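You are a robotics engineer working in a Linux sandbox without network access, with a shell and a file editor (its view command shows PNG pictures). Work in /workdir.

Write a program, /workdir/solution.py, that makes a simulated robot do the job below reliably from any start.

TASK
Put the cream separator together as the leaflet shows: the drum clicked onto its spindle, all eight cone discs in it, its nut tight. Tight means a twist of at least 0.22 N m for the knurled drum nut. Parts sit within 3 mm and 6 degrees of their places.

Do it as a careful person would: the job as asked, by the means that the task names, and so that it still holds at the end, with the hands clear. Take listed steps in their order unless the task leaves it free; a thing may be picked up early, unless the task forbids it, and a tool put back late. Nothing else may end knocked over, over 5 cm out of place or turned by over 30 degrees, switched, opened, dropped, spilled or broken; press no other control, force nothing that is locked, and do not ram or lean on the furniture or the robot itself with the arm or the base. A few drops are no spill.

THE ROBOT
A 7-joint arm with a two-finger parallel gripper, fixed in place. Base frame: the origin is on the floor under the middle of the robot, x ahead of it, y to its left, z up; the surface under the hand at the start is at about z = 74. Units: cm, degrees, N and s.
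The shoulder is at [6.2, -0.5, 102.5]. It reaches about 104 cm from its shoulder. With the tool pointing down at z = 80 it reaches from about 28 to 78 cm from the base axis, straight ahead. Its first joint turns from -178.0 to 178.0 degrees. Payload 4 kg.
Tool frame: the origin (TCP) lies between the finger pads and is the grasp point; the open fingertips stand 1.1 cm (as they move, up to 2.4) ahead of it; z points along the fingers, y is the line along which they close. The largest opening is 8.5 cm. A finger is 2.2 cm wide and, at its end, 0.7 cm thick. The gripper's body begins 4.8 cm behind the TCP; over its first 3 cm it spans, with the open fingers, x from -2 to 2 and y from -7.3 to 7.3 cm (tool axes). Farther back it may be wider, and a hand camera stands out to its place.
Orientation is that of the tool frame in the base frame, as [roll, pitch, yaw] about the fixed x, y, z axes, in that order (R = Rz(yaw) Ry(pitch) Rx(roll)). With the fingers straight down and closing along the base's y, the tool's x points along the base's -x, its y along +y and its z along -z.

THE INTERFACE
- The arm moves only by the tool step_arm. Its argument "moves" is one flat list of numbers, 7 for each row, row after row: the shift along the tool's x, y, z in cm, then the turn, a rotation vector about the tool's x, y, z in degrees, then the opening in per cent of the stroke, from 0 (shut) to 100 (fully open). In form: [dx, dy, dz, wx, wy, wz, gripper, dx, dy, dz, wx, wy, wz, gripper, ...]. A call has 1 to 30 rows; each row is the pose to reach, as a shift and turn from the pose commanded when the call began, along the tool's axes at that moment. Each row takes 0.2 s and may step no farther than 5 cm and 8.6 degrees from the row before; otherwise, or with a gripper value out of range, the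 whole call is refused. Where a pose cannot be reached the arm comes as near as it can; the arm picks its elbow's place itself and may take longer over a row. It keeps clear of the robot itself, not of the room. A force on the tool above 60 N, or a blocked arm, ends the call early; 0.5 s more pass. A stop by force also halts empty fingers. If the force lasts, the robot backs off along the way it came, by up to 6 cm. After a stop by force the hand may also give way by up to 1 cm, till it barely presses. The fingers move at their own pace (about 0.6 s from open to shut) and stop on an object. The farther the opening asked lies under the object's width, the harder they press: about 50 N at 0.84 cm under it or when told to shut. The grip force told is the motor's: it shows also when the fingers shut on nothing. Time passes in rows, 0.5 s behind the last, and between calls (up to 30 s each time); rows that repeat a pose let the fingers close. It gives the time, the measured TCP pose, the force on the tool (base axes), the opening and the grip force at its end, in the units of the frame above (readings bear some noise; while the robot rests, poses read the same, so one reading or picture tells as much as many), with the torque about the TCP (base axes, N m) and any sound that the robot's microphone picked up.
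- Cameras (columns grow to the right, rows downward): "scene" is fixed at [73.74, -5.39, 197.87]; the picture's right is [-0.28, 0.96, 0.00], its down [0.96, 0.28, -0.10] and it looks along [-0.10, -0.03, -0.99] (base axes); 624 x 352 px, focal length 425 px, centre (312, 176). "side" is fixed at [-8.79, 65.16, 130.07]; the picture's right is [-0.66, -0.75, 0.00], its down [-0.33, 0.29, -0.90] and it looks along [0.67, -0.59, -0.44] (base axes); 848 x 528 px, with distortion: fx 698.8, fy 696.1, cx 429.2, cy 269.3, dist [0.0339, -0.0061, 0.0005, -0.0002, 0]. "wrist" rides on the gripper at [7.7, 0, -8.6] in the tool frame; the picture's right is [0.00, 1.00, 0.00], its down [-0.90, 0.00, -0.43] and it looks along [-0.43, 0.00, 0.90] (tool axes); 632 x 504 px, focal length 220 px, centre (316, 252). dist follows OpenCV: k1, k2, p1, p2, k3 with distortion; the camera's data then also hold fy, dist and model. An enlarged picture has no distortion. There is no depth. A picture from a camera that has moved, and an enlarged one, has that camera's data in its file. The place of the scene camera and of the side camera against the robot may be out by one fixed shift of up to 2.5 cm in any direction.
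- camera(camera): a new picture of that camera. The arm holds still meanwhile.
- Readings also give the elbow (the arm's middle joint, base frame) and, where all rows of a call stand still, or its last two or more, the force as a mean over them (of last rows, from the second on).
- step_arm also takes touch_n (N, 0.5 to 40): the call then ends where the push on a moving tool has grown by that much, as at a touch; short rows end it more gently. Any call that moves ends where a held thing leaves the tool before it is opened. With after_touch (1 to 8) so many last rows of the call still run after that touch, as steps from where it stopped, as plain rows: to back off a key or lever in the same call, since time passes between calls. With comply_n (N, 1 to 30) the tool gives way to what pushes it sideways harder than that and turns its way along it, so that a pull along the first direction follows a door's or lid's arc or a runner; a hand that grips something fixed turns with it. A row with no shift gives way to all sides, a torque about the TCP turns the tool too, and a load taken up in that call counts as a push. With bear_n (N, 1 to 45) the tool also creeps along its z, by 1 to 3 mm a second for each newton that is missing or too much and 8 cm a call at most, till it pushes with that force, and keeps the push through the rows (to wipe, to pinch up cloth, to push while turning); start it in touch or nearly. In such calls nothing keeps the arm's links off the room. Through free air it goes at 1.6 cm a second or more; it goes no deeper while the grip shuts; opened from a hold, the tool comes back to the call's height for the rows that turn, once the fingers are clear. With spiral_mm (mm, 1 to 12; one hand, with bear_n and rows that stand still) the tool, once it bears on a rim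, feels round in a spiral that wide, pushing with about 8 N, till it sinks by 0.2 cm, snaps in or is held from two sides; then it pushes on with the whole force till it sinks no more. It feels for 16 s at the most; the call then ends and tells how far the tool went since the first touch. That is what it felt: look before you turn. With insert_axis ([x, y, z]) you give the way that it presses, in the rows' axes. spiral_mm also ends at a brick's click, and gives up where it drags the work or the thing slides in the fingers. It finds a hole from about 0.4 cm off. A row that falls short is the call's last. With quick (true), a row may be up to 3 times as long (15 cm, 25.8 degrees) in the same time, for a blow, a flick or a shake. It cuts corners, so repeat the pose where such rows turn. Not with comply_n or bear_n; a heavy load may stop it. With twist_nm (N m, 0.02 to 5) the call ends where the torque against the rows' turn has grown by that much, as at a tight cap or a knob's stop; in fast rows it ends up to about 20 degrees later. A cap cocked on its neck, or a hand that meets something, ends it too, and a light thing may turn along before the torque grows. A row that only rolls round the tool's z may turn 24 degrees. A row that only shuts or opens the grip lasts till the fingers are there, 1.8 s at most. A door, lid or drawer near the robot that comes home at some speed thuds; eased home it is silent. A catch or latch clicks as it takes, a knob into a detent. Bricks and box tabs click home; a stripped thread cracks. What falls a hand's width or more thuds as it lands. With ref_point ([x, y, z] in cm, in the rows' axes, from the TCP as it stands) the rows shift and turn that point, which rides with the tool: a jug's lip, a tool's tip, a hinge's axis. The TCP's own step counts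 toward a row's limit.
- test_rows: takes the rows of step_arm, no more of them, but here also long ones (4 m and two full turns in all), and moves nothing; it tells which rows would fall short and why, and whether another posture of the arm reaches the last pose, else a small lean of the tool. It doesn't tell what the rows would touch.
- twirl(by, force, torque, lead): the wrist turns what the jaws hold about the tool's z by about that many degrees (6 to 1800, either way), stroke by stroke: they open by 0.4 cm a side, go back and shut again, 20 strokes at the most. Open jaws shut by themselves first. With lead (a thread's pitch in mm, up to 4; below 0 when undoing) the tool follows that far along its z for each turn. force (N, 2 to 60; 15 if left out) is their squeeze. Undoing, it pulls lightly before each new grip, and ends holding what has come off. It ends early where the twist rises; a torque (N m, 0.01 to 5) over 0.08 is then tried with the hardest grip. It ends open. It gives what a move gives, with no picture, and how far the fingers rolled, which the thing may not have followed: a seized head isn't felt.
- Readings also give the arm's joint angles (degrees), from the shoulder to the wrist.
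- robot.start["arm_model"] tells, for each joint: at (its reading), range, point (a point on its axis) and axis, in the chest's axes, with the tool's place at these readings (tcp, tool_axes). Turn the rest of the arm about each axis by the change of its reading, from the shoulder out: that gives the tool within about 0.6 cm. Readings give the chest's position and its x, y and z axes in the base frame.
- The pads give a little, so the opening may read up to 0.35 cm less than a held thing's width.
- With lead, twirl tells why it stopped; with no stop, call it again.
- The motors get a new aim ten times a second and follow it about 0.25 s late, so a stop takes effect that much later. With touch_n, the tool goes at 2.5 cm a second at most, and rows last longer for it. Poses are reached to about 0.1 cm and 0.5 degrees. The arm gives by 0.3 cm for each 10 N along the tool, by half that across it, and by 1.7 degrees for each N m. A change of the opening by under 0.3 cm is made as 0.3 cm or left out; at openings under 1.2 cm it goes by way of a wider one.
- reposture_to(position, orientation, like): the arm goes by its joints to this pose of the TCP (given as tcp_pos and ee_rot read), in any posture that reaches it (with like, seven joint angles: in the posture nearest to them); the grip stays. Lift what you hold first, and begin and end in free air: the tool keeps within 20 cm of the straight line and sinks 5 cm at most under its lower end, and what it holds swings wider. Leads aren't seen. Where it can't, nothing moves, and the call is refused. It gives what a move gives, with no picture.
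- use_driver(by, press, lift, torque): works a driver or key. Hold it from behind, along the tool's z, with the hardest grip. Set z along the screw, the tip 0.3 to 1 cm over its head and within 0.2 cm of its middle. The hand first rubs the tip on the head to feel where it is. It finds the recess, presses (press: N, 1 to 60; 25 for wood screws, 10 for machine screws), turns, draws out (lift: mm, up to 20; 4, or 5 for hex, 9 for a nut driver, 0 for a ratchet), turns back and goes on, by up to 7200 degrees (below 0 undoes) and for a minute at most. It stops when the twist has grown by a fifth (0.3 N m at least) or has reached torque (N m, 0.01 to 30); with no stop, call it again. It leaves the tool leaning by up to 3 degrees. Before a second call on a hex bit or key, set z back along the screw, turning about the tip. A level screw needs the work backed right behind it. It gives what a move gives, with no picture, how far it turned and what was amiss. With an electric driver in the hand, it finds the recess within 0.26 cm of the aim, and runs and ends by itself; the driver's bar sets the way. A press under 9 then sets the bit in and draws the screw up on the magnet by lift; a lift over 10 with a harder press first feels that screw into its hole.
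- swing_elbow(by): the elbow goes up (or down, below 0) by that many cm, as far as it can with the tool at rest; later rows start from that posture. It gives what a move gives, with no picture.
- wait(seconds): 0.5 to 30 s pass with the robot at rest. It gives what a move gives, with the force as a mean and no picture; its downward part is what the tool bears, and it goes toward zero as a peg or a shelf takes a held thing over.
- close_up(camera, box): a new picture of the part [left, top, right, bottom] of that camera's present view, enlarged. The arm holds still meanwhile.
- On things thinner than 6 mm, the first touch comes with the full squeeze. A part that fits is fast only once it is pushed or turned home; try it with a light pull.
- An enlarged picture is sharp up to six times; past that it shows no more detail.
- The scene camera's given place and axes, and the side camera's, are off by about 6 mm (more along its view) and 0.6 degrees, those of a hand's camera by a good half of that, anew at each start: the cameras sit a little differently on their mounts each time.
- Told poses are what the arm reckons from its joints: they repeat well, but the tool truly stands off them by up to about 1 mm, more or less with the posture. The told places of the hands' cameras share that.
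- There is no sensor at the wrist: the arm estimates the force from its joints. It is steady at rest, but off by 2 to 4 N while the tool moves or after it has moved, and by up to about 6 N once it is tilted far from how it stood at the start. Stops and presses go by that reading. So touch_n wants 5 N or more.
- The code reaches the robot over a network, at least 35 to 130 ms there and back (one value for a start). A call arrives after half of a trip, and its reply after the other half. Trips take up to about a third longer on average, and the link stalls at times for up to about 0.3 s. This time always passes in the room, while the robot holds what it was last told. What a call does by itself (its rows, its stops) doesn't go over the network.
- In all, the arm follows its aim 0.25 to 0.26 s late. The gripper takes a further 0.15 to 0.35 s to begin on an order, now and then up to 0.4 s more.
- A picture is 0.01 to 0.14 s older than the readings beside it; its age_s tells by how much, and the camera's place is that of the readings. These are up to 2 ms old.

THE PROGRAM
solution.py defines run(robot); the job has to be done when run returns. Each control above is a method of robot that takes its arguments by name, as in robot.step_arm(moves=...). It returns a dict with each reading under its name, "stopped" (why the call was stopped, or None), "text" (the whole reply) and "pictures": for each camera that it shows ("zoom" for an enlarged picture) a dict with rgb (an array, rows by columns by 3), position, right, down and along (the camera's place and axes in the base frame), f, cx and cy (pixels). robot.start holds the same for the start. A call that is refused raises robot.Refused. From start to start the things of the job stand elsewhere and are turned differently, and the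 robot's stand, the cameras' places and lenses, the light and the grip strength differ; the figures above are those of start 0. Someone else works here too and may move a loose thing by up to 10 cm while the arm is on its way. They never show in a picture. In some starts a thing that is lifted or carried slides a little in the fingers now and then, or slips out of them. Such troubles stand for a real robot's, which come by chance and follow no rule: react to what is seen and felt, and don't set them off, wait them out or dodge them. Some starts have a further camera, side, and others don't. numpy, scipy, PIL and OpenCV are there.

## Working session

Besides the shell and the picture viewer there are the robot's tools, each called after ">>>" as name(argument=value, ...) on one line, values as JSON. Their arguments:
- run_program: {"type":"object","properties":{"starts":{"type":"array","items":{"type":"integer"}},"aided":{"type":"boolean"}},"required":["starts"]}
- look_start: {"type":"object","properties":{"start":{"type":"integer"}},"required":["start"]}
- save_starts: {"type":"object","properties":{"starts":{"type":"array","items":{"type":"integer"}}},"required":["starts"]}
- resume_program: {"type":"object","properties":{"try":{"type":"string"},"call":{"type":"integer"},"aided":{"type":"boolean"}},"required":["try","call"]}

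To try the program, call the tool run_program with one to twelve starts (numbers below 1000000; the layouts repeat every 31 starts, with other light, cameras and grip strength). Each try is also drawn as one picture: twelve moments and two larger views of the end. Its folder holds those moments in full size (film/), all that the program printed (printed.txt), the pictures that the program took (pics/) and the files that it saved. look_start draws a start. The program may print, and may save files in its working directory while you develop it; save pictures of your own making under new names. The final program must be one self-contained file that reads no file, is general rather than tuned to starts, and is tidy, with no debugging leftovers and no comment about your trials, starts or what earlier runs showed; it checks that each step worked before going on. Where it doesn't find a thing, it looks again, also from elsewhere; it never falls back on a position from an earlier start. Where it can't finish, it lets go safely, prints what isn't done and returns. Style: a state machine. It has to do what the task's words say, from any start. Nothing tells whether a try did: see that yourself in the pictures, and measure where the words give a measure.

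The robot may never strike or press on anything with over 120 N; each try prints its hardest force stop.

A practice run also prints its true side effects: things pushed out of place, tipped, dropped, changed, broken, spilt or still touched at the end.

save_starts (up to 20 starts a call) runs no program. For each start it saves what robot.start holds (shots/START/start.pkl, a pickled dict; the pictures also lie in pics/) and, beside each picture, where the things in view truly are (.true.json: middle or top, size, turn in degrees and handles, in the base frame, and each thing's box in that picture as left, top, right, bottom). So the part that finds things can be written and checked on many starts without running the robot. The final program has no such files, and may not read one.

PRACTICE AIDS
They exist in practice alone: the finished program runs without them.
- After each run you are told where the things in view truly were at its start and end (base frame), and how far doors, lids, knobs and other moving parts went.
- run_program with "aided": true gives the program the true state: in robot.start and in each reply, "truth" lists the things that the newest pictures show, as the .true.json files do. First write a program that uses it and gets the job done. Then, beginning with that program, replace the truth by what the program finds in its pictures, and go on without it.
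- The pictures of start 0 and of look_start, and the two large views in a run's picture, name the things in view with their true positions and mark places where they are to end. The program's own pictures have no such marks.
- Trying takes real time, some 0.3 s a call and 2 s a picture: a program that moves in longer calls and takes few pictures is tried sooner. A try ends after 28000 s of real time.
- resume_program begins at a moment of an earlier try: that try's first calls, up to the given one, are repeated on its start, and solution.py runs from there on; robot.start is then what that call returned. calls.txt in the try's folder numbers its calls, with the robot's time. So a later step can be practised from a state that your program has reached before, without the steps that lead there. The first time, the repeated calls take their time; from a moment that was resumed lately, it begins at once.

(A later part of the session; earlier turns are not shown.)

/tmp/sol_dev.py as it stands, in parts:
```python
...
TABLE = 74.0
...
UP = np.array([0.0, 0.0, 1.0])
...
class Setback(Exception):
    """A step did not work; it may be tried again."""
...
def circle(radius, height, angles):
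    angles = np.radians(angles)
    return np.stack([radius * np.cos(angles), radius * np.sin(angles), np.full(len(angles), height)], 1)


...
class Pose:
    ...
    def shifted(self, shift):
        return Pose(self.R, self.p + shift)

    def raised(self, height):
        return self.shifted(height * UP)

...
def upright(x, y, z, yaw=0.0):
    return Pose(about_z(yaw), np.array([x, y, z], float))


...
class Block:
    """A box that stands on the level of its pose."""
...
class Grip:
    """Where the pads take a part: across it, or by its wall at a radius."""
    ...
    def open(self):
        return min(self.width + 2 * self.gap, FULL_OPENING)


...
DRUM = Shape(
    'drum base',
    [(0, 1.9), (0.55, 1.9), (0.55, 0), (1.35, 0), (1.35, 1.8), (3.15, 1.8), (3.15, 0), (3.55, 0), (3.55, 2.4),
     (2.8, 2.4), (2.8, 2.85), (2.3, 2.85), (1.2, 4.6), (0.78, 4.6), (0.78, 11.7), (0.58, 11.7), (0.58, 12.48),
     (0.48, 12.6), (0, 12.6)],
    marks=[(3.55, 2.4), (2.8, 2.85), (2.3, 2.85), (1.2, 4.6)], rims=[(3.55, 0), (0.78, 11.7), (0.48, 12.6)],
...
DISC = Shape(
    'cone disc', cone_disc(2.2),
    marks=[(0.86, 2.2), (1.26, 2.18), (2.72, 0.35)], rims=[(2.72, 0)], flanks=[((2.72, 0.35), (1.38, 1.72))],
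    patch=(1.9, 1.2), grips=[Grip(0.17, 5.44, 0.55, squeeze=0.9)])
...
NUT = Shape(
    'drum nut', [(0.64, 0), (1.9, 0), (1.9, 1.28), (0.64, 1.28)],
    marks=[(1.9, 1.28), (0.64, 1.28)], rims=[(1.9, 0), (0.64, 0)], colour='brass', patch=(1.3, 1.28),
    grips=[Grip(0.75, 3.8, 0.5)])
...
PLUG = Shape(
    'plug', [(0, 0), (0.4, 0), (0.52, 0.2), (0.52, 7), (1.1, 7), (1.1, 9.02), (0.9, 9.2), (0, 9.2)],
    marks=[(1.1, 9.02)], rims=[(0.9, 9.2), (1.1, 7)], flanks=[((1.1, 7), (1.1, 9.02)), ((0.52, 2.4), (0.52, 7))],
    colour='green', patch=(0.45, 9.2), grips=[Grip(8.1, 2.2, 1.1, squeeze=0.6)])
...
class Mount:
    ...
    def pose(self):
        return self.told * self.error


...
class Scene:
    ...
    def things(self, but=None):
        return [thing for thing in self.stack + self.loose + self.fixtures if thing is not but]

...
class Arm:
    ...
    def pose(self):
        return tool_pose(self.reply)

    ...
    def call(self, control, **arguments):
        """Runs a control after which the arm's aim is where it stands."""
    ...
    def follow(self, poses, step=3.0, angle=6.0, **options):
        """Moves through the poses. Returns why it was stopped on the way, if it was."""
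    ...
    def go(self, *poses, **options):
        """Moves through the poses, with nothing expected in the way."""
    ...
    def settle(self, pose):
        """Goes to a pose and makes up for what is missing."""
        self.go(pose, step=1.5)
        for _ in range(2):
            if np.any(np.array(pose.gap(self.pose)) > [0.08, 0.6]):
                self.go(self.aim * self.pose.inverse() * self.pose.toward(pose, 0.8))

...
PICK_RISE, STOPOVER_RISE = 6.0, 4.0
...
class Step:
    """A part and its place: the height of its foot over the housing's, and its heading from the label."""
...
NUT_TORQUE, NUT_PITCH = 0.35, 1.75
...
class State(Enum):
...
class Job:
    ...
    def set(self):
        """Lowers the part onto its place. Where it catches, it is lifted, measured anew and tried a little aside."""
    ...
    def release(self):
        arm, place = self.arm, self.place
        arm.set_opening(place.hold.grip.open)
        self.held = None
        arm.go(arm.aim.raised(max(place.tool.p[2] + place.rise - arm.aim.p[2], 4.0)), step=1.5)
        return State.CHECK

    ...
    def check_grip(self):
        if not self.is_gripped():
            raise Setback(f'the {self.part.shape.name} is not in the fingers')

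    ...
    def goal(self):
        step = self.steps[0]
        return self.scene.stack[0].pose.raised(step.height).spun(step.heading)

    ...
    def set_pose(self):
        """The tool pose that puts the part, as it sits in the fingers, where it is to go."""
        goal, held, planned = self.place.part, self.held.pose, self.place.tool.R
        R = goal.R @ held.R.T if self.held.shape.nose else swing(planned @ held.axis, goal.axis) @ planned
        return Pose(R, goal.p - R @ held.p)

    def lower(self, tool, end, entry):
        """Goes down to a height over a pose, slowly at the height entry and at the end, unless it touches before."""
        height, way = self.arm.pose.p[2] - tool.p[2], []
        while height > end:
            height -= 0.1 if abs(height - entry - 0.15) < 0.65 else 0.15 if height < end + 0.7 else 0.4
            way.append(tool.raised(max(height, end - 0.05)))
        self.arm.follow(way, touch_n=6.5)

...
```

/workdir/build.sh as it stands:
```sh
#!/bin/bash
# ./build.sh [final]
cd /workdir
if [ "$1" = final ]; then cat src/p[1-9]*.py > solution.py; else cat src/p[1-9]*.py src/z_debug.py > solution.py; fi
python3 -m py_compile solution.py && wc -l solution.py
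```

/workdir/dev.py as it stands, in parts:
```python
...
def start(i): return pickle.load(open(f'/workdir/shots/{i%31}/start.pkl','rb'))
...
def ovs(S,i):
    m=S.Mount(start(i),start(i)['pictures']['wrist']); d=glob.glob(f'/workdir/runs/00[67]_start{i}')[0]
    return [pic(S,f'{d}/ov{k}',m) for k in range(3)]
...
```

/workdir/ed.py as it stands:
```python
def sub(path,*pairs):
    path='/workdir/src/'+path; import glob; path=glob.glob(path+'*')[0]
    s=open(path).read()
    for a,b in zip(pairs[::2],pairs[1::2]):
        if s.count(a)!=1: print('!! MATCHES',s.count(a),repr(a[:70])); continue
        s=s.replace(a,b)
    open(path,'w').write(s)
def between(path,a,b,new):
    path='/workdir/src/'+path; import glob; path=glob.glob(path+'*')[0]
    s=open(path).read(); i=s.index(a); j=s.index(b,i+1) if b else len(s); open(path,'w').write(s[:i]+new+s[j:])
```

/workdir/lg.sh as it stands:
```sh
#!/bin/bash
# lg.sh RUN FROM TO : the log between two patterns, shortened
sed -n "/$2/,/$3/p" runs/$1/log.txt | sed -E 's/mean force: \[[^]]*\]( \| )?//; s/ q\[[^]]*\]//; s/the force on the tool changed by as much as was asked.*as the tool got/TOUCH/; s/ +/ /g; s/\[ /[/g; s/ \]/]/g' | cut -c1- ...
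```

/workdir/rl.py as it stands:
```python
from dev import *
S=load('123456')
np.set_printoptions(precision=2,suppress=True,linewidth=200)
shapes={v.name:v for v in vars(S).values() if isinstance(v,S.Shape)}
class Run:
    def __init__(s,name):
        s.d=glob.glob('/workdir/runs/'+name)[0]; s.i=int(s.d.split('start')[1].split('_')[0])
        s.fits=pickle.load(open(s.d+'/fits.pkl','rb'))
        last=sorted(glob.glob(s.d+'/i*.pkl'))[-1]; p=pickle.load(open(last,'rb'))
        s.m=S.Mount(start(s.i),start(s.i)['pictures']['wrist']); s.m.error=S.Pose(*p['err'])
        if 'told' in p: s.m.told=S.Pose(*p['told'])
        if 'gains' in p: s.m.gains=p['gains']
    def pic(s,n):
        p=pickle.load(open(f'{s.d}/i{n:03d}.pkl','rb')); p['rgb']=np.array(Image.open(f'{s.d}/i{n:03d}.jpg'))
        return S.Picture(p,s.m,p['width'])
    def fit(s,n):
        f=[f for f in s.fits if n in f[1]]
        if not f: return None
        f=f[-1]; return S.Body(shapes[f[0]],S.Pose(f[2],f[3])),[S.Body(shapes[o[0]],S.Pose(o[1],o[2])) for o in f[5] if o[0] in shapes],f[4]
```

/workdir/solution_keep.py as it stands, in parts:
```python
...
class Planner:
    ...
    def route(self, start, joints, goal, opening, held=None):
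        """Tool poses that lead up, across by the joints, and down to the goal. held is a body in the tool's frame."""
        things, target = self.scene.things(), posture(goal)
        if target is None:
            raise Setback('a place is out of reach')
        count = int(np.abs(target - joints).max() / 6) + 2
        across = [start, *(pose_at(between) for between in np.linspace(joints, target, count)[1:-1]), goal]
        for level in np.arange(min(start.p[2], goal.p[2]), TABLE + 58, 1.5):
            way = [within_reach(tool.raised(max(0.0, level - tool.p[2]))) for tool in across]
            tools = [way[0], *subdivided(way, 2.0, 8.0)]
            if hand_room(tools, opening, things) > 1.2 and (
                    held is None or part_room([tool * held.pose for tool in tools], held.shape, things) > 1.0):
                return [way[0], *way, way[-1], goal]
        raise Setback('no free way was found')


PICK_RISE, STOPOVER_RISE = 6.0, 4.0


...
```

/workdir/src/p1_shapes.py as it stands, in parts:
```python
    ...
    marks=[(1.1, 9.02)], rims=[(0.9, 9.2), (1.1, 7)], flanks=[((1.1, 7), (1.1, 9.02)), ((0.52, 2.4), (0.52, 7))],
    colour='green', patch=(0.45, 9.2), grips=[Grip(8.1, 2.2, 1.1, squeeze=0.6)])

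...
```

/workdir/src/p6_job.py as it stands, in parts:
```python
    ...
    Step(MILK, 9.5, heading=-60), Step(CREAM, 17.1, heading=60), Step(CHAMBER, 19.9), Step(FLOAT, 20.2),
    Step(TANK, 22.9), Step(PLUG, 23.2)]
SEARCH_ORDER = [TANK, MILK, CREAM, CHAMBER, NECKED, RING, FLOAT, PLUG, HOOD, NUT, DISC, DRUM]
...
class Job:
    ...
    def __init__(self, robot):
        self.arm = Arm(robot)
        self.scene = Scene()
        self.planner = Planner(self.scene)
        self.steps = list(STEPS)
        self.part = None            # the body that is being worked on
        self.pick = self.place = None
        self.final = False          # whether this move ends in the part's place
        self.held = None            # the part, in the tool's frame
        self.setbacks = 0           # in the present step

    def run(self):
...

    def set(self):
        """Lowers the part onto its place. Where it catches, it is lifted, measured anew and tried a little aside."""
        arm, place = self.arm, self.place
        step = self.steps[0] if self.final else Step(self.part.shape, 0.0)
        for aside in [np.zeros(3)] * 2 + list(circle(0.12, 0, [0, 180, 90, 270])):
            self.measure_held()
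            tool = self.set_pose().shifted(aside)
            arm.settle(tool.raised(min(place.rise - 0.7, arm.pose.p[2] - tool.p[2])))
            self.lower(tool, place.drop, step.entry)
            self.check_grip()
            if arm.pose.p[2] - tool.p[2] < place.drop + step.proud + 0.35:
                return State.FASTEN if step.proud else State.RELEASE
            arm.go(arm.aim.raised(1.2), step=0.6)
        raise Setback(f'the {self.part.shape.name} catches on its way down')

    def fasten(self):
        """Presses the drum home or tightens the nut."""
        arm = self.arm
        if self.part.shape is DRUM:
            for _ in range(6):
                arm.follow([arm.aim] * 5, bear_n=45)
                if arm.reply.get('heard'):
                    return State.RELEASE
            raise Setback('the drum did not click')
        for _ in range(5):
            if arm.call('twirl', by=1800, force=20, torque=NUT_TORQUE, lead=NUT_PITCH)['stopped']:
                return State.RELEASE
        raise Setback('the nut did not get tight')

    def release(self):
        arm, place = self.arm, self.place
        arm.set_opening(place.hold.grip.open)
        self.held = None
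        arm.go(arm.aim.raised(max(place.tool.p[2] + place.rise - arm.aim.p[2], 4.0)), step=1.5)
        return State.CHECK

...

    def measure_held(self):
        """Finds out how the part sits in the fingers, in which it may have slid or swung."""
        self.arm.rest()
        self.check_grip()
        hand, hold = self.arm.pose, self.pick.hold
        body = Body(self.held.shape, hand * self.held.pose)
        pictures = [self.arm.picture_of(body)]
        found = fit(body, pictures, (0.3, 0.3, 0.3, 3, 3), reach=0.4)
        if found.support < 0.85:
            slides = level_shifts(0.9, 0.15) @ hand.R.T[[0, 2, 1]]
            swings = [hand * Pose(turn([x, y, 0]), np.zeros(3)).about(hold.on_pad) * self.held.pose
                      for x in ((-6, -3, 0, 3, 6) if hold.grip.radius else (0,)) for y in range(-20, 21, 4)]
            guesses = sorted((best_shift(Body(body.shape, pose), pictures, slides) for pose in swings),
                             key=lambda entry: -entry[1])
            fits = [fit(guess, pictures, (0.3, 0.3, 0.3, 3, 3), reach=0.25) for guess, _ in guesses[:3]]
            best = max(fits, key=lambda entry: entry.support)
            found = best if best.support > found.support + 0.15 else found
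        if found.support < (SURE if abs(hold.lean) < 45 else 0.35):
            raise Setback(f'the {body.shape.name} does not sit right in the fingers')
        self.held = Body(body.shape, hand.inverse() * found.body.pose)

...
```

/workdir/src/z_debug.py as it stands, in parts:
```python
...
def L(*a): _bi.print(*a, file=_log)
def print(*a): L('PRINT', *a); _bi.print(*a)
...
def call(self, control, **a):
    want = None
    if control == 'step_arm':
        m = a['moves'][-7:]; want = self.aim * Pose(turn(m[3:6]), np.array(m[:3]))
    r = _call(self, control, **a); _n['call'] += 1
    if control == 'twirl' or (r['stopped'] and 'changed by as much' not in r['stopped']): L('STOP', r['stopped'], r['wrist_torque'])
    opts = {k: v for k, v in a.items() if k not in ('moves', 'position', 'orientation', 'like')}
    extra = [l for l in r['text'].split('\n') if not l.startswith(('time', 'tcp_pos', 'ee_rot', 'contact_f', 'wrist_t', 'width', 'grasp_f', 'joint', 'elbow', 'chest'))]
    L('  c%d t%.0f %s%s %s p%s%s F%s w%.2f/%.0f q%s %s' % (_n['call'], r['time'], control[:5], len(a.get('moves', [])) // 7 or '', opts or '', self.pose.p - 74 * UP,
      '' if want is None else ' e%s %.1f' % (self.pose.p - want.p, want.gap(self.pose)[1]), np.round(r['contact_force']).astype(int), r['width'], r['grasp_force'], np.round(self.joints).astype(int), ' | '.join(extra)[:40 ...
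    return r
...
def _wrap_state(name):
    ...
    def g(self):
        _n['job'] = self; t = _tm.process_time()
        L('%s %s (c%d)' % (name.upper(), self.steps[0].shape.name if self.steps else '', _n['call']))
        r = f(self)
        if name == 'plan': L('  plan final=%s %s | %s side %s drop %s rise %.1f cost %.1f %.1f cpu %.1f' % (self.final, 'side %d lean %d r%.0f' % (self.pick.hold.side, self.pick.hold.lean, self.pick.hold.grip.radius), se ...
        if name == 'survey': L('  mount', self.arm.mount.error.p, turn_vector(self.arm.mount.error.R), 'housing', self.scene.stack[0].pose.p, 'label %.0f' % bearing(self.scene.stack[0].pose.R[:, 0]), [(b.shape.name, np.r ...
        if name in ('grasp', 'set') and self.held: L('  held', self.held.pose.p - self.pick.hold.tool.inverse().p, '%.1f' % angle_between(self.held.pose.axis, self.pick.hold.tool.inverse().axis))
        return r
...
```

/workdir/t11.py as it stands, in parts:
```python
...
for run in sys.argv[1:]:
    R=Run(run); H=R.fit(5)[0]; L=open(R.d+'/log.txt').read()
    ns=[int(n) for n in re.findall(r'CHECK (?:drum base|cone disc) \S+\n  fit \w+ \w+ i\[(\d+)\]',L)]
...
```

View /workdir/v/a.png

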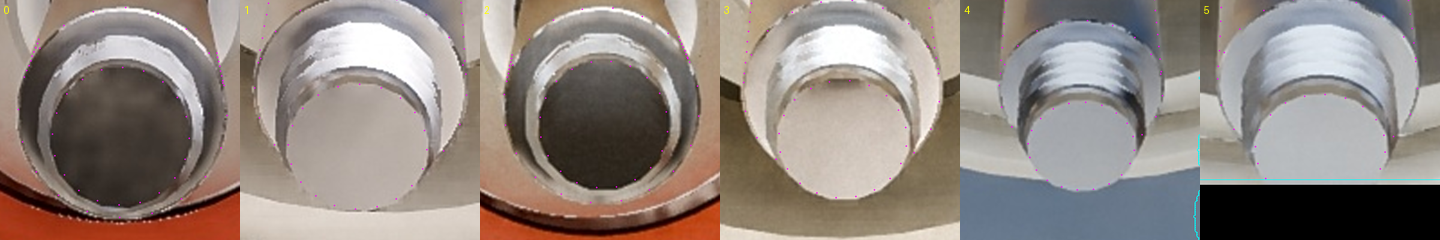

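```bash
cd /workdir && for r in 016_start14 016_start8 016_start2; do W=300 ./lg.sh $r "^CHOOSE cone" "^CHOOSE necked" | awk '/plan final/{match($0,/lean -?[0-9]+/); l=substr($0,RSTART,RLENGTH); match($0,/side [0-9]+ drop [0-9.]+/); printf "\n%s %s: ", l, substr($0,RSTART,12+8)} /held/{printf "%s ", $0}'; echo; done; W=170 ./lg.sh 016_start14 "c135 " "c175 " | grep -v "step_[12] p" | sed -n 1,32p
```

```text
lean 24 side 180 drop 1.0000:  held [-0.03 0.04 -0.01] 0.2  held [-0.17 0.01 -0.26] 3.1 
lean 0 side 180 drop 3.4000:  held [0.03 0.03 -0.07] 0.4  held [0.02 0.03 -0.53] 0.2 
lean 24 side 180 drop 0.6000:  held [0.05 0.04 -0.03] 0.1  held [0.13 0.03 -0.01] 0.3 
lean 0 side 180 drop 2.2000:  held [-0.02 0.01 -0.06] 0.3  held [-0.05 0. -0.79] 0.2 
lean 8 side 180 drop 1.4000:  held [0.03 0.04 0.05] 0.7  held [0.06 0.02 0.02] 1.0 
lean 0 side 180 drop 1.0000:  held [-0.05 0.06 0.06] 0.5  held [-0.02 0.01 0.05] 0.3 
lean 16 side 180 drop 0.6000:  held [-0.06 0.03 -0.04] 1.1  held [-0.05 0.03 -0.05] 1.4 
lean 8 side 180 drop 0.2 ri:  held [0.08 0.04 -0.03] 0.4  held [0.08 -0. -0.03] 0.5 

lean 24 side 180 drop 1.0000:  held [-0.05 -0.02 -0.] 0.8  held [-0.03 0.02 0.02] 1.1 
lean 0 side 180 drop 3.4000:  held [-0.05 -0.02 -0.02] 0.8  held [-0.02 -0.04 -0.02] 1.0 
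lean 8 side 180 drop 2.6000:  held [-0. -0.04 0.03] 0.3  held [-0. -0. 0.04] 0.4 
lean 0 side 180 drop 2.2000:  held [0.05 -0.04 -0.05] 0.7  held [0.03 -0.01 -0.05] 0.9 
lean 8 side 180 drop 1.4000:  held [-0.01 -0.04 -0.] 0.5  held [-0.02 0. 0.01] 0.6 
lean 0 side 180 drop 1.0000:  held [0.05 -0.05 -0.02] 0.3  held [0.04 -0. -0.01] 0.3 
lean 16 side 180 drop 0.6000:  held [0.02 -0.03 0.] 0.5  held [-0.02 0.01 -0.03] 0.4 
lean 0 side 180 drop 0.2 ri:  held [-0.01 -0.02 -0.08] 0.8  held [0.01 -0. -0.09] 1.1 

lean 8 side 180 drop 3.8000:  held [-0.03 -0.05 -0.02] 1.0  held [-0.08 -0.04 -0.02] 1.0 
lean 0 side 180 drop 3.4000:  held [0.03 -0.05 -0.07] 0.5  held [0.02 -0.07 -0.1] 0.5 
lean 8 side 180 drop 2.6000:  held [-0.01 -0.03 -0.1] 0.7  held [-0.03 -0.04 -0.13] 0.8 
lean 0 side 180 drop 2.2000:  held [-0.04 -0.07 -0.07] 1.3  held [-0.06 -0.04 -0.07] 1.7 
lean 8 side 180 drop 1.4000:  held [-0. -0.08 -0.03] 0.9  held [0. -0.04 -0.] 0.8 
lean 0 side 180 drop 1.0000:  held [0.02 -0.09 -0.02] 1.0  held [0.01 -0.04 -0.11] 1.5 
lean 16 side 180 drop 0.6000:  held [0.04 -0.07 -0.] 1.1  held [-0. -0.05 -0.04] 1.4 
lean 0 side 180 drop 0.2 ri:  held [-0.07 -0.07 -0.01] 0.6  held [-0.1 -0.04 0.02] 0.6 
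 c136 t283 step_5 p[59.11 38.18 9.67] e[-0.02 -0. 0.02] 0.1 F[-1 -1 0] w5.28/34 
 fit cone disc i[43] sup 0.98 n111 p[59.1 38.14 8.04] rel[0.6 25.96 7.99] moved[0.01 -0.02 0.06] tilt 0.4
 held [-0.02 0.01 -0.06] 0.3
CARRY cone disc (c137)
 c138 t289 step_18 p[58.62 12.18 22.04] e[0.1 -0.02 -0.] 0.1 F[-2 0 0] w5.28/33 
SET cone disc (c138)
 fit cone disc i[44] sup 0.80 n111 p[58.48 12.13 20.35] rel[-0.02 -0.05 20.29] moved[-0.1 -0.03 -0.08] tilt 1.1
 fit cone disc i[44] sup 0.95 n109 p[58.46 12.11 20.74] rel[-0.04 -0.07 20.69] moved[0.16 0.06 0.16] tilt 2.8
 fit cone disc i[44] sup 0.98 n109 p[58.55 12.14 20.81] rel[0.05 -0.04 20.76] moved[0.11 0.03 0.23] tilt 0.3
 fit cone disc i[44] sup 0.89 n111 p[58.39 12.09 20.8] rel[-0.11 -0.09 20.74] moved[0.1 0.04 0.06] tilt 6.9
 c142 t296 step_28 {'touch_n': 6.5} p[58.61 12.21 17.2] e[0.06 -0. 2.84] 0.1 F[-1 -1 1] w5.28/34 stopped in row 20: TOUCH
 c143 t298 step_3 p[58.57 12.2 18.35] e[-0.04 -0.01 -0.05] 0.1 F[-2 0 0] w5.28/33 
 fit cone disc i[45] sup 0.89 n110 p[58.33 12.11 17.1] rel[-0.17 -0.07 17.05] moved[-0.19 -0.06 -0.03] tilt 0.1
 c147 t304 step_22 {'touch_n': 6.5} p[58.78 12.31 17.18] e[0.04 0.04 2.78] 0.1 F[-1 -1 1] w5.28/33 stopped in row 15: TOUCH
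 c148 t305 step_3 p[58.72 12.27 18.38] e[-0.06 -0.04 -0.] 0.1 F[-1 1 -2] w5.28/33 
 fit cone disc i[46] sup 0.99 n107 p[58.64 12.21 17.45] rel[0.14 0.03 17.4] moved[0.17 0.04 0.34] tilt 0.4
 c151 t310 step_23 {'touch_n': 6.5} p[58.66 12.19 17.18] e[-0.03 -0.04 3.12] 0.5 F[-1 0 -1] w5.28/33 stopped in row 13: TOUCH
 c152 t312 step_3 p[58.63 12.18 18.37] e[-0.03 -0.01 -0.01] 0.1 F[-1 -1 -1] w5.28/33 
 fit cone disc i[47] sup 0.98 n109 p[58.58 12.16 17.49] rel[0.08 -0.02 17.44] moved[0.02 0.04 0.05] tilt 0.4
 c155 t319 step_24 {'touch_n': 6.5} p[58.42 12.18 14.03] e[-0.01 -0.02 0.02] 0.1 F[0 -1 -1] w5.28/33 
 held [-0.05 0. -0.79] 0.2
RELEASE cone disc (c155)
 c157 t322 step_6 p[58.43 12.19 22.08] e[0.01 0. -0.02] 0.1 F[-1 1 -1] w6.69/0 
CHECK cone disc (c157)
 fit cone disc i[48] sup 0.96 n125 p[58.58 12.24 11.03] rel[0.09 0.06 10.98] moved[-0.01 -0.04 0.03] tilt 0.9
CHOOSE cone disc (c158)
PLAN cone disc (c158)
 plan final=True side 210 lean 8 r0 | [58.5 12.18 85.6] side 180 drop 1.4000000000000001 rise 8.9 cost 0.6 2.6 cpu 1.5
APPROACH cone disc (c158)
 c159 t329 step_19 p[48.2 43.18 18.] e[0.01 0.03 0.] 0.3 F[-1 -1 0] w6.69/0 
 near cone disc i49 0.83
 near cone disc i49 0.66
```

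```bash
cd /workdir && python3 - <<'EOF'
from ed import *
between('p6','    def set(self):','    def release(self):','''    def set(self):
        """Lowers the part onto its place. Where it catches, it is lifted, measured anew and tried a little aside."""
        arm, place = self.arm, self.place
        step = self.steps[0] if self.final else Step(self.part.shape, 0.0)
        for aside in [self.aside, *circle(0.11, 0, [180, 0]), np.zeros(3), *circle(0.12, 0, [120, 240, 60, 300])]:
            self.measure_held()
            tool = self.set_pose().shifted(aside)
            arm.settle(tool.raised(min(place.rise - 0.7, arm.pose.p[2] - tool.p[2])))
            self.lower(tool, place.drop, step.entry)
            self.check_grip()
            if arm.pose.p[2] - tool.p[2] < place.drop + step.proud + 0.35:
                self.aside = aside * (step.shape is DISC)
                return State.FASTEN if step.proud else State.RELEASE
            arm.go(arm.aim.raised(1.2), step=0.6)
        raise Setback(f'the {self.part.shape.name} catches on its way down')

    def fasten(self):
        """Tightens the nut, or presses the drum or the plug home."""
        arm, shape = self.arm, self.part.shape
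        if shape is NUT:
            for _ in range(5):
                if arm.call('twirl', by=1800, force=20, torque=NUT_TORQUE, lead=NUT_PITCH)['stopped']:
                    return State.RELEASE
            raise Setback('the nut did not get tight')
        for force in (25, 45, 45, 45, 45):
            arm.follow([arm.aim] * 5, bear_n=force, insert_axis=(-UP @ arm.aim.R).tolist())
            if arm.reply.get('heard') if shape is DRUM else self.is_home():
                return State.RELEASE
        raise Setback(f'the {shape.name} did not go home')

''')
sub('p6','Step(PLUG, 23.2)]','Step(PLUG, 23.2, entry=1.5, proud=1.4)]',
"        self.setbacks = 0           # in the present step\n","        self.aside = np.zeros(3)    # the shift with which the last disc slid onto the tube\n        self.setbacks = 0           # in the present step\n",
"    def measure_held(self):",'''    def is_home(self):
        self.measure_held()
        return (self.arm.pose * self.held.pose).p[2] < self.place.part.p[2] + 0.2

    def measure_held(self):''')
sub('p1',"grips=[Grip(8.1, 2.2, 1.1, squeeze=0.6)]","grips=[Grip(8.1, 2.2, 1.1)]")
sub('p5','''        count = int(np.abs(target - joints).max() / 6) + 2
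''','''        if np.linalg.norm((goal.p - start.p)[:2]) > 10:
            things.append(LOOSE_LAYER)
        count = int(np.abs(target - joints).max() / 6) + 2
''','PICK_RISE, STOPOVER_RISE = 6.0, 4.0','''PICK_RISE, STOPOVER_RISE = 6.0, 4.0
LOOSE_LAYER = Block(upright(0, 0, TABLE), (400, 400, 9.0))     # in which a thing may have been moved unseen''')
sub('z_debug',"        if name in ('grasp', 'set') and self.held:","        if name == 'set' and self.aside.any(): L('  ASIDE', self.aside)\n        if name in ('grasp', 'set') and self.held:")
EOF
./build.sh
```

```text
1720 solution.py
```

>>> run_program(starts=[15,16,17,18,19,20])

```text
start 15: the program ran to its end; ended at 325 s after 93 calls; force stops 0; side effects: none; picture: runs/018_start15/film.png
truly, at the start (base frame, cm): rubber ring middle [72.4, 36.6, 76.0], turned -101.0 degrees; cone disc middle [57.6, 50.1, 77.1], turned -101.0 degrees; cone disc middle [56.1, 41.7, 77.1], turned -101.0 degrees; cone disc middle [54.5, 33.4, 77.1], turned -101.0 degrees; cone disc middle [53.0, 25.0, 77.1], turned -101.0 degrees; cone disc middle [66.0, 48.5, 77.1], turned -101.0 degrees; cone disc middle [64.4, 40.2, 77.1], turned -101.0 degrees; cone disc middle [62.9, 31.8, 77.1], turned -101.0 degrees; cone disc middle [61.3, 23.5, 77.1], turned -101.0 degrees; necked disc middle [74.3, 47.0, 77.8], turned -101.0 degrees; drum hood middle [50.6, -15.1, 78.4], turned -167.0 degrees; milk spout middle [74.9, 7.3, 78.2], turned -101.0 degrees; cream spout middle [74.0, -20.8, 75.8], turned 93.0 degrees; float chamber middle [46.0, -30.2, 75.9], turned -81.0 degrees; float middle [38.7, 27.6, 75.1], turned 3.0 degrees; milk tank middle [60.3, -49.5, 78.2], turned -174.0 degrees
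truly, at the end (base frame, cm): rubber ring middle [72.4, 36.6, 76.0], turned -101.0 degrees; cone disc middle [57.6, 50.1, 77.1], turned -101.0 degrees; cone disc middle [56.1, 41.7, 77.1], turned -101.0 degrees; cone disc middle [54.5, 33.4, 77.1], turned -101.0 degrees; cone disc middle [53.0, 25.0, 77.1], turned -101.0 degrees; cone disc middle [66.0, 48.5, 77.1], turned -101.0 degrees; cone disc middle [64.4, 40.2, 77.1], turned -101.0 degrees; cone disc middle [62.9, 31.8, 77.1], turned -101.0 degrees; cone disc middle [61.3, 23.5, 77.1], turned -101.0 degrees; necked disc middle [74.3, 47.0, 77.8], turned -101.0 degrees; drum hood middle [50.6, -15.1, 78.4], turned -167.0 degrees; milk spout middle [74.9, 7.3, 78.2], turned -101.0 degrees; cream spout middle [74.0, -20.8, 75.8], turned 93.0 degrees; float chamber middle [46.0, -30.2, 75.9], turned -81.0 degrees; float middle [38.7, 27.6, 75.1], turned 3.0 degrees; milk tank middle [60.3, -49.5, 78.2], turned -174.0 degrees
plan: no hold was found for the drum base
plan: no hold was found for the drum base
plan: no hold was found for the drum base
plan: no hold was found for the drum base
plan: no hold was found for the drum base
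not done: drum base, rubber ring, cone disc, necked disc, drum hood, drum nut, milk spout, cream spout, float chamber, float, milk tank, plug

start 16: the program ran to its end; ended at 1201 s after 582 calls; force stops 0; side effects: none; picture: runs/018_start16/film.png
truly, at the start (base frame, cm): rubber ring middle [54.1, 36.6, 76.0], turned -81.0 degrees; cone disc middle [35.7, 44.4, 77.1], turned -81.0 degrees; cone disc middle [37.0, 36.0, 77.1], turned -81.0 degrees; cone disc middle [38.3, 27.6, 77.1], turned -81.0 degrees; cone disc middle [39.6, 19.2, 77.1], turned -81.0 degrees; cone disc middle [44.1, 45.7, 77.1], turned -81.0 degrees; cone disc middle [45.4, 37.3, 77.1], turned -81.0 degrees; cone disc middle [46.7, 28.9, 77.1], turned -81.0 degrees; cone disc middle [48.0, 20.5, 77.1], turned -81.0 degrees; necked disc middle [52.5, 47.0, 77.8], turned -81.0 degrees; drum hood middle [33.8, -18.7, 78.4], turned -24.0 degrees; milk spout middle [53.0, -16.3, 78.2], turned -90.0 degrees; cream spout middle [63.2, -33.6, 75.8], turned 78.0 degrees; float chamber middle [36.6, -32.5, 75.9], turned -95.0 degrees; float middle [60.4, 6.7, 75.1], turned -155.0 degrees; milk tank middle [52.2, -50.8, 78.2], turned -88.0 degrees
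truly, at the end (base frame, cm): rubber ring middle [48.4, 2.3, 82.8], turned -77.0 degrees; cone disc middle [48.4, 2.2, 88.4], turned -126.0 degrees; cone disc middle [48.4, 2.2, 87.2], turned -126.0 degrees; cone disc middle [48.4, 2.2, 86.0], turned -110.0 degrees; cone disc middle [48.4, 2.2, 84.7], turned -94.0 degrees; cone disc middle [48.4, 2.2, 87.8], turned -126.0 degrees; cone disc middle [48.4, 2.2, 86.5], turned -110.0 degrees; cone disc middle [48.4, 2.2, 85.4], turned -112.0 degrees; cone disc middle [48.4, 2.2, 84.1], turned -94.0 degrees; necked disc middle [48.5, 2.2, 89.7], turned -126.0 degrees; drum hood middle [48.5, 2.2, 87.4], turned 21.0 degrees; milk spout middle [47.4, 3.8, 87.7], turned -148.0 degrees; cream spout middle [47.4, 0.5, 92.9], turned -31.0 degrees; float chamber middle [48.5, 2.2, 95.8], turned -49.0 degrees; float middle [48.5, 2.2, 95.3], turned -125.0 degrees; milk tank middle [48.5, 2.2, 101.1], turned -29.0 degrees
approach: the drum base is not where it was

start 17: the program ran to its end; ended at 1050 s after 521 calls; force stops 0; side effects: none; picture: runs/018_start17/film.png
truly, at the start (base frame, cm): rubber ring middle [74.3, 32.8, 76.0], turned -85.0 degrees; cone disc middle [56.4, 41.8, 77.1], turned -85.0 degrees; cone disc middle [57.2, 33.3, 77.1], turned -85.0 degrees; cone disc middle [57.9, 24.9, 77.1], turned -85.0 degrees; cone disc middle [58.6, 16.4, 77.1], turned -85.0 degrees; cone disc middle [64.9, 42.5, 77.1], turned -85.0 degrees; cone disc middle [65.6, 34.1, 77.1], turned -85.0 degrees; cone disc middle [66.4, 25.6, 77.1], turned -85.0 degrees; cone disc middle [67.1, 17.1, 77.1], turned -85.0 degrees; necked disc middle [73.3, 43.3, 77.8], turned -85.0 degrees; drum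 hood middle [44.0, -18.4, 78.4], turned -91.0 degrees; milk spout middle [62.4, -16.1, 78.2], turned -91.0 degrees; cream spout middle [71.5, -33.6, 75.8], turned 80.0 degrees; float chamber middle [47.0, -33.0, 75.9], turned -88.0 degrees; float middle [70.4, -0.7, 75.1], turned 102.0 degrees; milk tank middle [60.6, -53.3, 78.2], turned 6.0 degrees
truly, at the end (base frame, cm): rubber ring middle [58.4, 2.3, 82.7], turned 152.0 degrees; cone disc middle [58.4, 2.2, 87.8], turned -113.0 degrees; cone disc middle [58.4, 2.2, 86.6], turned -114.0 degrees; cone disc middle [58.4, 2.2, 85.3], turned -99.0 degrees; cone disc middle [58.4, 2.2, 84.1], turned -39.0 degrees; cone disc middle [58.4, 2.2, 88.4], turned -115.0 degrees; cone disc middle [58.4, 2.2, 87.2], turned -113.0 degrees; cone disc middle [58.4, 2.2, 85.9], turned -102.0 degrees; cone disc middle [58.4, 2.2, 84.7], turned -100.0 degrees; necked disc middle [58.4, 2.2, 89.7], turned -116.0 degrees; drum hood middle [58.5, 2.2, 87.4], turned -61.0 degrees; milk spout middle [57.3, 3.8, 87.7], turned -148.0 degrees; cream spout middle [57.4, 0.5, 92.9], turned -31.0 degrees; float chamber middle [58.5, 2.2, 95.8], turned -57.0 degrees; float middle [58.5, 2.1, 95.3], turned 162.0 degrees; milk tank middle [58.5, 2.2, 101.1], turned 96.0 degrees
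approach: the drum base is not where it should be

start 18: the program ran to its end; ended at 1054 s after 516 calls; force stops 0; side effects: none; picture: runs/018_start18/film.png
truly, at the start (base frame, cm): rubber ring middle [60.4, 37.4, 76.0], turned -80.0 degrees; cone disc middle [41.7, 44.8, 77.1], turned -80.0 degrees; cone disc middle [43.3, 36.4, 77.1], turned -80.0 degrees; cone disc middle [44.8, 28.1, 77.1], turned -80.0 degrees; cone disc middle [46.3, 19.7, 77.1], turned -80.0 degrees; cone disc middle [50.1, 46.3, 77.1], turned -80.0 degrees; cone disc middle [51.6, 37.9, 77.1], turned -80.0 degrees; cone disc middle [53.1, 29.6, 77.1], turned -80.0 degrees; cone disc middle [54.7, 21.2, 77.1], turned -80.0 degrees; necked disc middle [58.5, 47.8, 77.8], turned -80.0 degrees; drum hood middle [53.8, -13.0, 78.4], turned 98.0 degrees; milk spout middle [71.9, -9.9, 78.2], turned 124.0 degrees; cream spout middle [75.4, -33.6, 75.8], turned 52.0 degrees; float chamber middle [45.6, -29.8, 75.9], turned -69.0 degrees; float middle [72.6, 19.7, 75.1], turned 107.0 degrees; milk tank middle [52.1, -52.6, 78.2], turned -88.0 degrees
truly, at the end (base frame, cm): rubber ring middle [58.5, 2.1, 82.8], turned -152.0 degrees; cone disc middle [58.4, 2.2, 88.4], turned -140.0 degrees; cone disc middle [58.4, 2.2, 87.1], turned -124.0 degrees; cone disc middle [58.4, 2.2, 86.0], turned -124.0 degrees; cone disc middle [58.4, 2.2, 84.7], turned -109.0 degrees; cone disc middle [58.4, 2.2, 87.7], turned -124.0 degrees; cone disc middle [58.4, 2.2, 86.6], turned -125.0 degrees; cone disc middle [58.4, 2.2, 85.3], turned -109.0 degrees; cone disc middle [58.4, 2.2, 84.1], turned -109.0 degrees; necked disc middle [58.4, 2.2, 89.8], turned -125.0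 degrees; drum hood middle [58.4, 2.2, 87.4], turned 111.0 degrees; milk spout middle [57.5, 3.9, 87.7], turned -150.0 degrees; cream spout middle [57.5, 0.5, 92.9], turned -28.0 degrees; float chamber middle [58.4, 2.2, 95.8], turned -23.0 degrees; float middle [58.4, 2.1, 95.3], turned 93.0 degrees; milk tank middle [58.4, 2.2, 101.1], turned -14.0 degrees
approach: the drum hood is not where it should be

start 19: the program ran to its end; ended at 1293 s after 618 calls; force stops 0; side effects: none; picture: runs/018_start19/film.png
truly, at the start (base frame, cm): rubber ring middle [67.6, 26.6, 76.0], turned -91.0 degrees; cone disc middle [50.8, 37.5, 77.1], turned -91.0 degrees; cone disc middle [50.6, 29.0, 77.1], turned -91.0 degrees; cone disc middle [50.5, 20.5, 77.1], turned -91.0 degrees; cone disc middle [50.3, 12.0, 77.1], turned -91.0 degrees; cone disc middle [59.3, 37.3, 77.1], turned -91.0 degrees; cone disc middle [59.1, 28.8, 77.1], turned -91.0 degrees; cone disc middle [59.0, 20.3, 77.1], turned -91.0 degrees; cone disc middle [58.8, 11.8, 77.1], turned -91.0 degrees; necked disc middle [67.8, 37.1, 77.8], turned -91.0 degrees; drum hood middle [56.5, -27.5, 78.4], turned 124.0 degrees; milk spout middle [82.5, -22.0, 78.2], turned 74.0 degrees; cream spout middle [68.4, -41.6, 75.8], turned -89.0 degrees; float chamber middle [44.4, -45.4, 75.9], turned -102.0 degrees; float middle [70.3, -0.1, 75.1], turned 2.0 degrees; milk tank middle [74.2, -63.2, 78.2], turned -120.0 degrees
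truly, at the end (base frame, cm): rubber ring middle [58.3, -7.9, 82.8], turned -162.0 degrees; cone disc middle [58.4, -7.8, 88.4], turned -152.0 degrees; cone disc middle [58.4, -7.8, 87.1], turned -139.0 degrees; cone disc middle [58.4, -7.8, 85.9], turned -141.0 degrees; cone disc middle [58.4, -7.8, 84.7], turned -124.0 degrees; cone disc middle [58.4, -7.8, 87.7], turned -137.0 degrees; cone disc middle [58.4, -7.8, 86.5], turned -137.0 degrees; cone disc middle [58.4, -7.8, 85.3], turned -120.0 degrees; cone disc middle [58.4, -7.8, 84.1], turned -126.0 degrees; necked disc middle [58.4, -7.8, 89.8], turned -142.0 degrees; drum hood middle [58.5, -7.8, 87.4], turned 139.0 degrees; milk spout middle [57.5, -6.1, 87.7], turned -149.0 degrees; cream spout middle [57.5, -9.5, 92.9], turned -32.0 degrees; float chamber middle [58.5, -7.8, 95.8], turned -57.0 degrees; float middle [58.5, -7.8, 95.3], turned -12.0 degrees; milk tank middle [58.5, -7.7, 101.1], turned -74.0 degrees
approach: a place is out of reach
approach: the cream spout is not where it should be
carry: the arm was stopped: stopped in row 12: the held thing left the tool; the commanded pose is now the measured one
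plan: no hold was found for the milk tank
plan: no hold was found for the milk tank
plan: no hold was found for the milk tank

start 20: the program ran to its end; ended at 320 s after 94 calls; force stops 0; side effects: none; picture: runs/018_start20/film.png
truly, at the start (base frame, cm): rubber ring middle [65.7, 38.7, 76.0], turned -76.0 degrees; cone disc middle [46.7, 44.7, 77.1], turned -76.0 degrees; cone disc middle [48.8, 36.5, 77.1], turned -76.0 degrees; cone disc middle [50.9, 28.3, 77.1], turned -76.0 degrees; cone disc middle [52.9, 20.0, 77.1], turned -76.0 degrees; cone disc middle [54.9, 46.8, 77.1], turned -76.0 degrees; cone disc middle [57.0, 38.6, 77.1], turned -76.0 degrees; cone disc middle [59.1, 30.4, 77.1], turned -76.0 degrees; cone disc middle [61.2, 22.1, 77.1], turned -76.0 degrees; necked disc middle [63.1, 48.9, 77.8], turned -76.0 degrees; drum hood middle [42.5, -3.9, 78.4], turned -149.0 degrees; milk spout middle [63.0, -16.3, 78.2], turned -90.0 degrees; cream spout middle [74.1, -32.3, 75.8], turned 94.0 degrees; float chamber middle [47.7, -33.1, 75.9], turned -88.0 degrees; float middle [48.8, 9.9, 75.1], turned -124.0 degrees; milk tank middle [61.1, -51.4, 78.2], turned -89.0 degrees
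truly, at the end (base frame, cm): rubber ring middle [65.7, 38.7, 76.0], turned -76.0 degrees; cone disc middle [46.7, 44.7, 77.1], turned -76.0 degrees; cone disc middle [48.8, 36.5, 77.1], turned -76.0 degrees; cone disc middle [50.9, 28.3, 77.1], turned -76.0 degrees; cone disc middle [52.9, 20.0, 77.1], turned -76.0 degrees; cone disc middle [54.9, 46.8, 77.1], turned -76.0 degrees; cone disc middle [57.0, 38.6, 77.1], turned -76.0 degrees; cone disc middle [59.1, 30.4, 77.1], turned -76.0 degrees; cone disc middle [61.2, 22.1, 77.1], turned -76.0 degrees; necked disc middle [63.1, 48.9, 77.8], turned -76.0 degrees; drum hood middle [42.5, -3.9, 78.4], turned -149.0 degrees; milk spout middle [63.0, -16.3, 78.2], turned -90.0 degrees; cream spout middle [74.1, -32.3, 75.8], turned 94.0 degrees; float chamber middle [47.7, -33.1, 75.9], turned -88.0 degrees; float middle [48.8, 9.9, 75.1], turned -124.0 degrees; milk tank middle [61.1, -51.4, 78.2], turned -89.0 degrees
plan: no hold was found for the drum base
plan: no hold was found for the drum base
plan: no hold was found for the drum base
plan: no hold was found for the drum base
plan: no hold was found for the drum base
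not done: drum base, rubber ring, cone disc, necked disc, drum hood, drum nut, milk spout, cream spout, float chamber, float, milk tank, plug
```

```bash
cd /workdir && cat > sm.py <<'EOF'
"""sm.py RUNGLOB : a short account of runs"""
import sys,glob,re
for d in sorted(glob.glob('/workdir/runs/'+sys.argv[1]),key=lambda d:(d.split('_start')[0],int(d.split('start')[1]))):
    L=open(d+'/log.txt').read().split('\n'); out=[]; st=''; pic=0
    for k,l in enumerate(L):
        m=re.search(r' i\[(?:\d+, )*(\d+)\]',l)
        if m: pic=int(m.group(1))
        if re.match(r'[A-Z]{3,} ',l) and not l.startswith(('PRINT','STOP')): st=l; tries=0
        part=' '.join(st.split()[1:-1])
        if l.startswith('PRINT'): out.append('!%s @%s i%d'%(l[6:70],st.split()[-1],pic))
        if 'plan final=False' in l: out.append('stop(%s)'%part)
        if st.startswith('SET') and "touch_n': 6.5" in l and 'step_' in l and 'changed by' in l and re.match(r'  c\d+ t\d+ step_[23] ',L[k+1]): out.append('catch(%s)'%part.split()[0])
        if 'ASIDE' in l: out.append(re.sub(r'\s+',' ',l.strip())[6:])
        if 'twirl' in l and l.startswith('  c') and 'rose to' in l: out.append('tight')
        if 'heard' in l: out.append('heard '+l.split('heard:')[1].strip()[:12])
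        if st.startswith('CHECK') and part in('plug','drum nut','rubber ring') and l.startswith('  fit') and L[k+1].startswith(('CHOOSE','FINISH')): out.append(part.split()[-1]+re.sub(r'\s+',' ',re.search(r'rel(\[.*?\])',l).group(1))+re.search(r'tilt (\S+)',l).group(1))
    print(d.split('/')[-1],'; '.join(out))
EOF
python3 sm.py '018*'; for s in 15 20; do grep -m1 "^  mount" runs/018_start$s/log.txt | sed 's/.*housing/housing/' | cut -c1-700; grep -A6 -m1 "^CHOOSE" runs/018_start$s/log.txt | grep fit; done; python3 t6.py 018_start15 018_start20
```

```text
018_start15 !plan: no hold was found for the drum base @(c26) i11; !plan: no hold was found for the drum base @(c43) i18; !plan: no hold was found for the drum base @(c61) i26; !plan: no hold was found for the drum base @(c75) i32; !plan: no hold was found for the drum base @(c91) i39; !not done: drum base, rubber ring, cone disc, necked disc, drum h @(c92) i39
018_start16 stop(drum base); catch(drum); catch(drum); stop(drum base); !approach: the drum base is not where it was @(c87) i27; heard snap; ring[ 0.09 -0.02 8.5 ]0.6; catch(cone); catch(cone); catch(cone); catch(cone); catch(cone); [-0.06 -0.1 0. ]; [-0.06 -0.1 0. ]; catch(cone); [-0.11 0. 0. ]; [-0.11 0. 0. ]; [-0.11 0. 0. ]; [-0.11 0. 0. ]; [-0.11 0. 0. ]; [-0.11 0. 0. ]; tight; nut[ 0.05 0.13 17.84]0.3; plug[ 0.04 0.05 23.14]0.3
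018_start17 !approach: the drum base is not where it should be @(c22) i11; heard snap; ring[-0.04 -0.13 8.47]0.5; catch(cone); [-0.11 0. 0. ]; [-0.11 0. 0. ]; [-0.11 0. 0. ]; [-0.11 0. 0. ]; [-0.11 0. 0. ]; [-0.11 0. 0. ]; [-0.11 0. 0. ]; [-0.11 0. 0. ]; stop(drum nut); tight; nut[ 0.03 0.06 17.79]0.3; plug[ 0.13 -0.02 23.13]0.4
018_start18 stop(drum base); heard snap; ring[ 0.09 -0.06 8.53]0.3; !approach: the drum hood is not where it should be @(c296) i86; tight; nut[ 0. -0. 17.81]0.2; plug[ 0. 0. 23.15]0.5
018_start19 stop(drum base); !approach: a place is out of reach @(c26) i11; stop(drum base); heard snap; ring[-0.05 -0.09 8.48]0.3; catch(cone); [-0.11 0. 0. ]; [-0.11 0. 0. ]; [-0.11 0. 0. ]; [-0.11 0. 0. ]; [-0.11 0. 0. ]; [-0.11 0. 0. ]; tight; nut[ 0.05 0.06 17.8 ]0.4; !approach: the cream spout is not where it should be @(c404) i116; heard thud | stopp; !carry: the arm was stopped: stopped in row 12: the held thing le @(c440) i127; !plan: no hold was found for the milk tank @(c530) i154; !plan: no hold was found for the milk tank @(c543) i159; !plan: no hold was found for the milk tank @(c557) i165; plug[ 0.07 0.1 23.13]0.3
018_start20 !plan: no hold was found for the drum base @(c27) i11; !plan: no hold was found for the drum base @(c43) i18; !plan: no hold was found for the drum base @(c61) i26; !plan: no hold was found for the drum base @(c76) i32; !plan: no hold was found for the drum base @(c92) i39; !not done: drum base, rubber ring, cone disc, necked disc, drum h @(c93) i39
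housing [58.43  7.1  74.07] label 180 [('milk tank', [60.0, -50.0], 0), ('milk spout', [77.0, 7.0], 0), ('cream spout', [72.0, -21.0], 0), ('float chamber', [46.0, -30.0], 0), ('necked disc', [74.0, 47.0], 0), ('rubber ring', [72.0, 37.0], 0), ('float', [39.0, 28.0], 0), ('plug', [70.0, 22.0], 0), ('drum hood', [51.0, -15.0], 0), ('drum nut', [43.0, 35.0], 0), ('cone disc', [53.0, 25.0], 0), ('cone disc', [56.0, 42.0], 0), ('cone disc', [58.0, 50.0], 0), ('cone disc', [55.0, 33.0], 0), ('cone disc', [64.0, 40.0], 0), ('cone disc', [61.0, 23.0], 0), ('cone disc', [63.0, 32.0], 0), ('cone disc', [66.0, 49.0], 0), ('drum base', [51.0, -3.0], 106)]
  fit drum base i[10, 11] sup 0.64 n507 p[51.4  -2.98  4.04] rel[ -7.03 -10.08   3.97] moved[-0.02  0.03 -0.03] tilt 106.5
housing [58.45  2.08 74.05] label 180 [('milk tank', [61.0, -52.0], 0), ('milk spout', [65.0, -16.0], 0), ('cream spout', [72.0, -33.0], 0), ('float chamber', [48.0, -33.0], 0), ('necked disc', [63.0, 49.0], 0), ('rubber ring', [66.0, 39.0], 0), ('float', [49.0, 10.0], 0), ('plug', [70.0, 24.0], 0), ('drum hood', [43.0, -4.0], 0), ('drum nut', [71.0, 11.0], 0), ('cone disc', [47.0, 45.0], 0), ('cone disc', [53.0, 20.0], 0), ('cone disc', [55.0, 47.0], 0), ('cone disc', [51.0, 28.0], 0), ('cone disc', [61.0, 22.0], 0), ('cone disc', [49.0, 36.0], 0), ('cone disc', [59.0, 30.0], 0), ('cone disc', [57.0, 39.0], 0), ('drum base', [75.0, -5.0], 106)]
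  fit drum base i[10, 11] sup 0.65 n528 p[74.77 -5.01  4.09] rel[16.32 -7.09  4.04] moved[-0.04 -0.02 -0.02] tilt 106.5
018_start15 19 ['drum base'] [51.41 -3.03 78.07] [45, 0] [(0.87, 0), (0.83, 0), (0.82, 0)] 30s
018_start20 19 ['drum base'] [75.01 -4.88 78.1 ] [56] [(0.87, 0), (0.86, 0), (0.85, 0)] 33s
```

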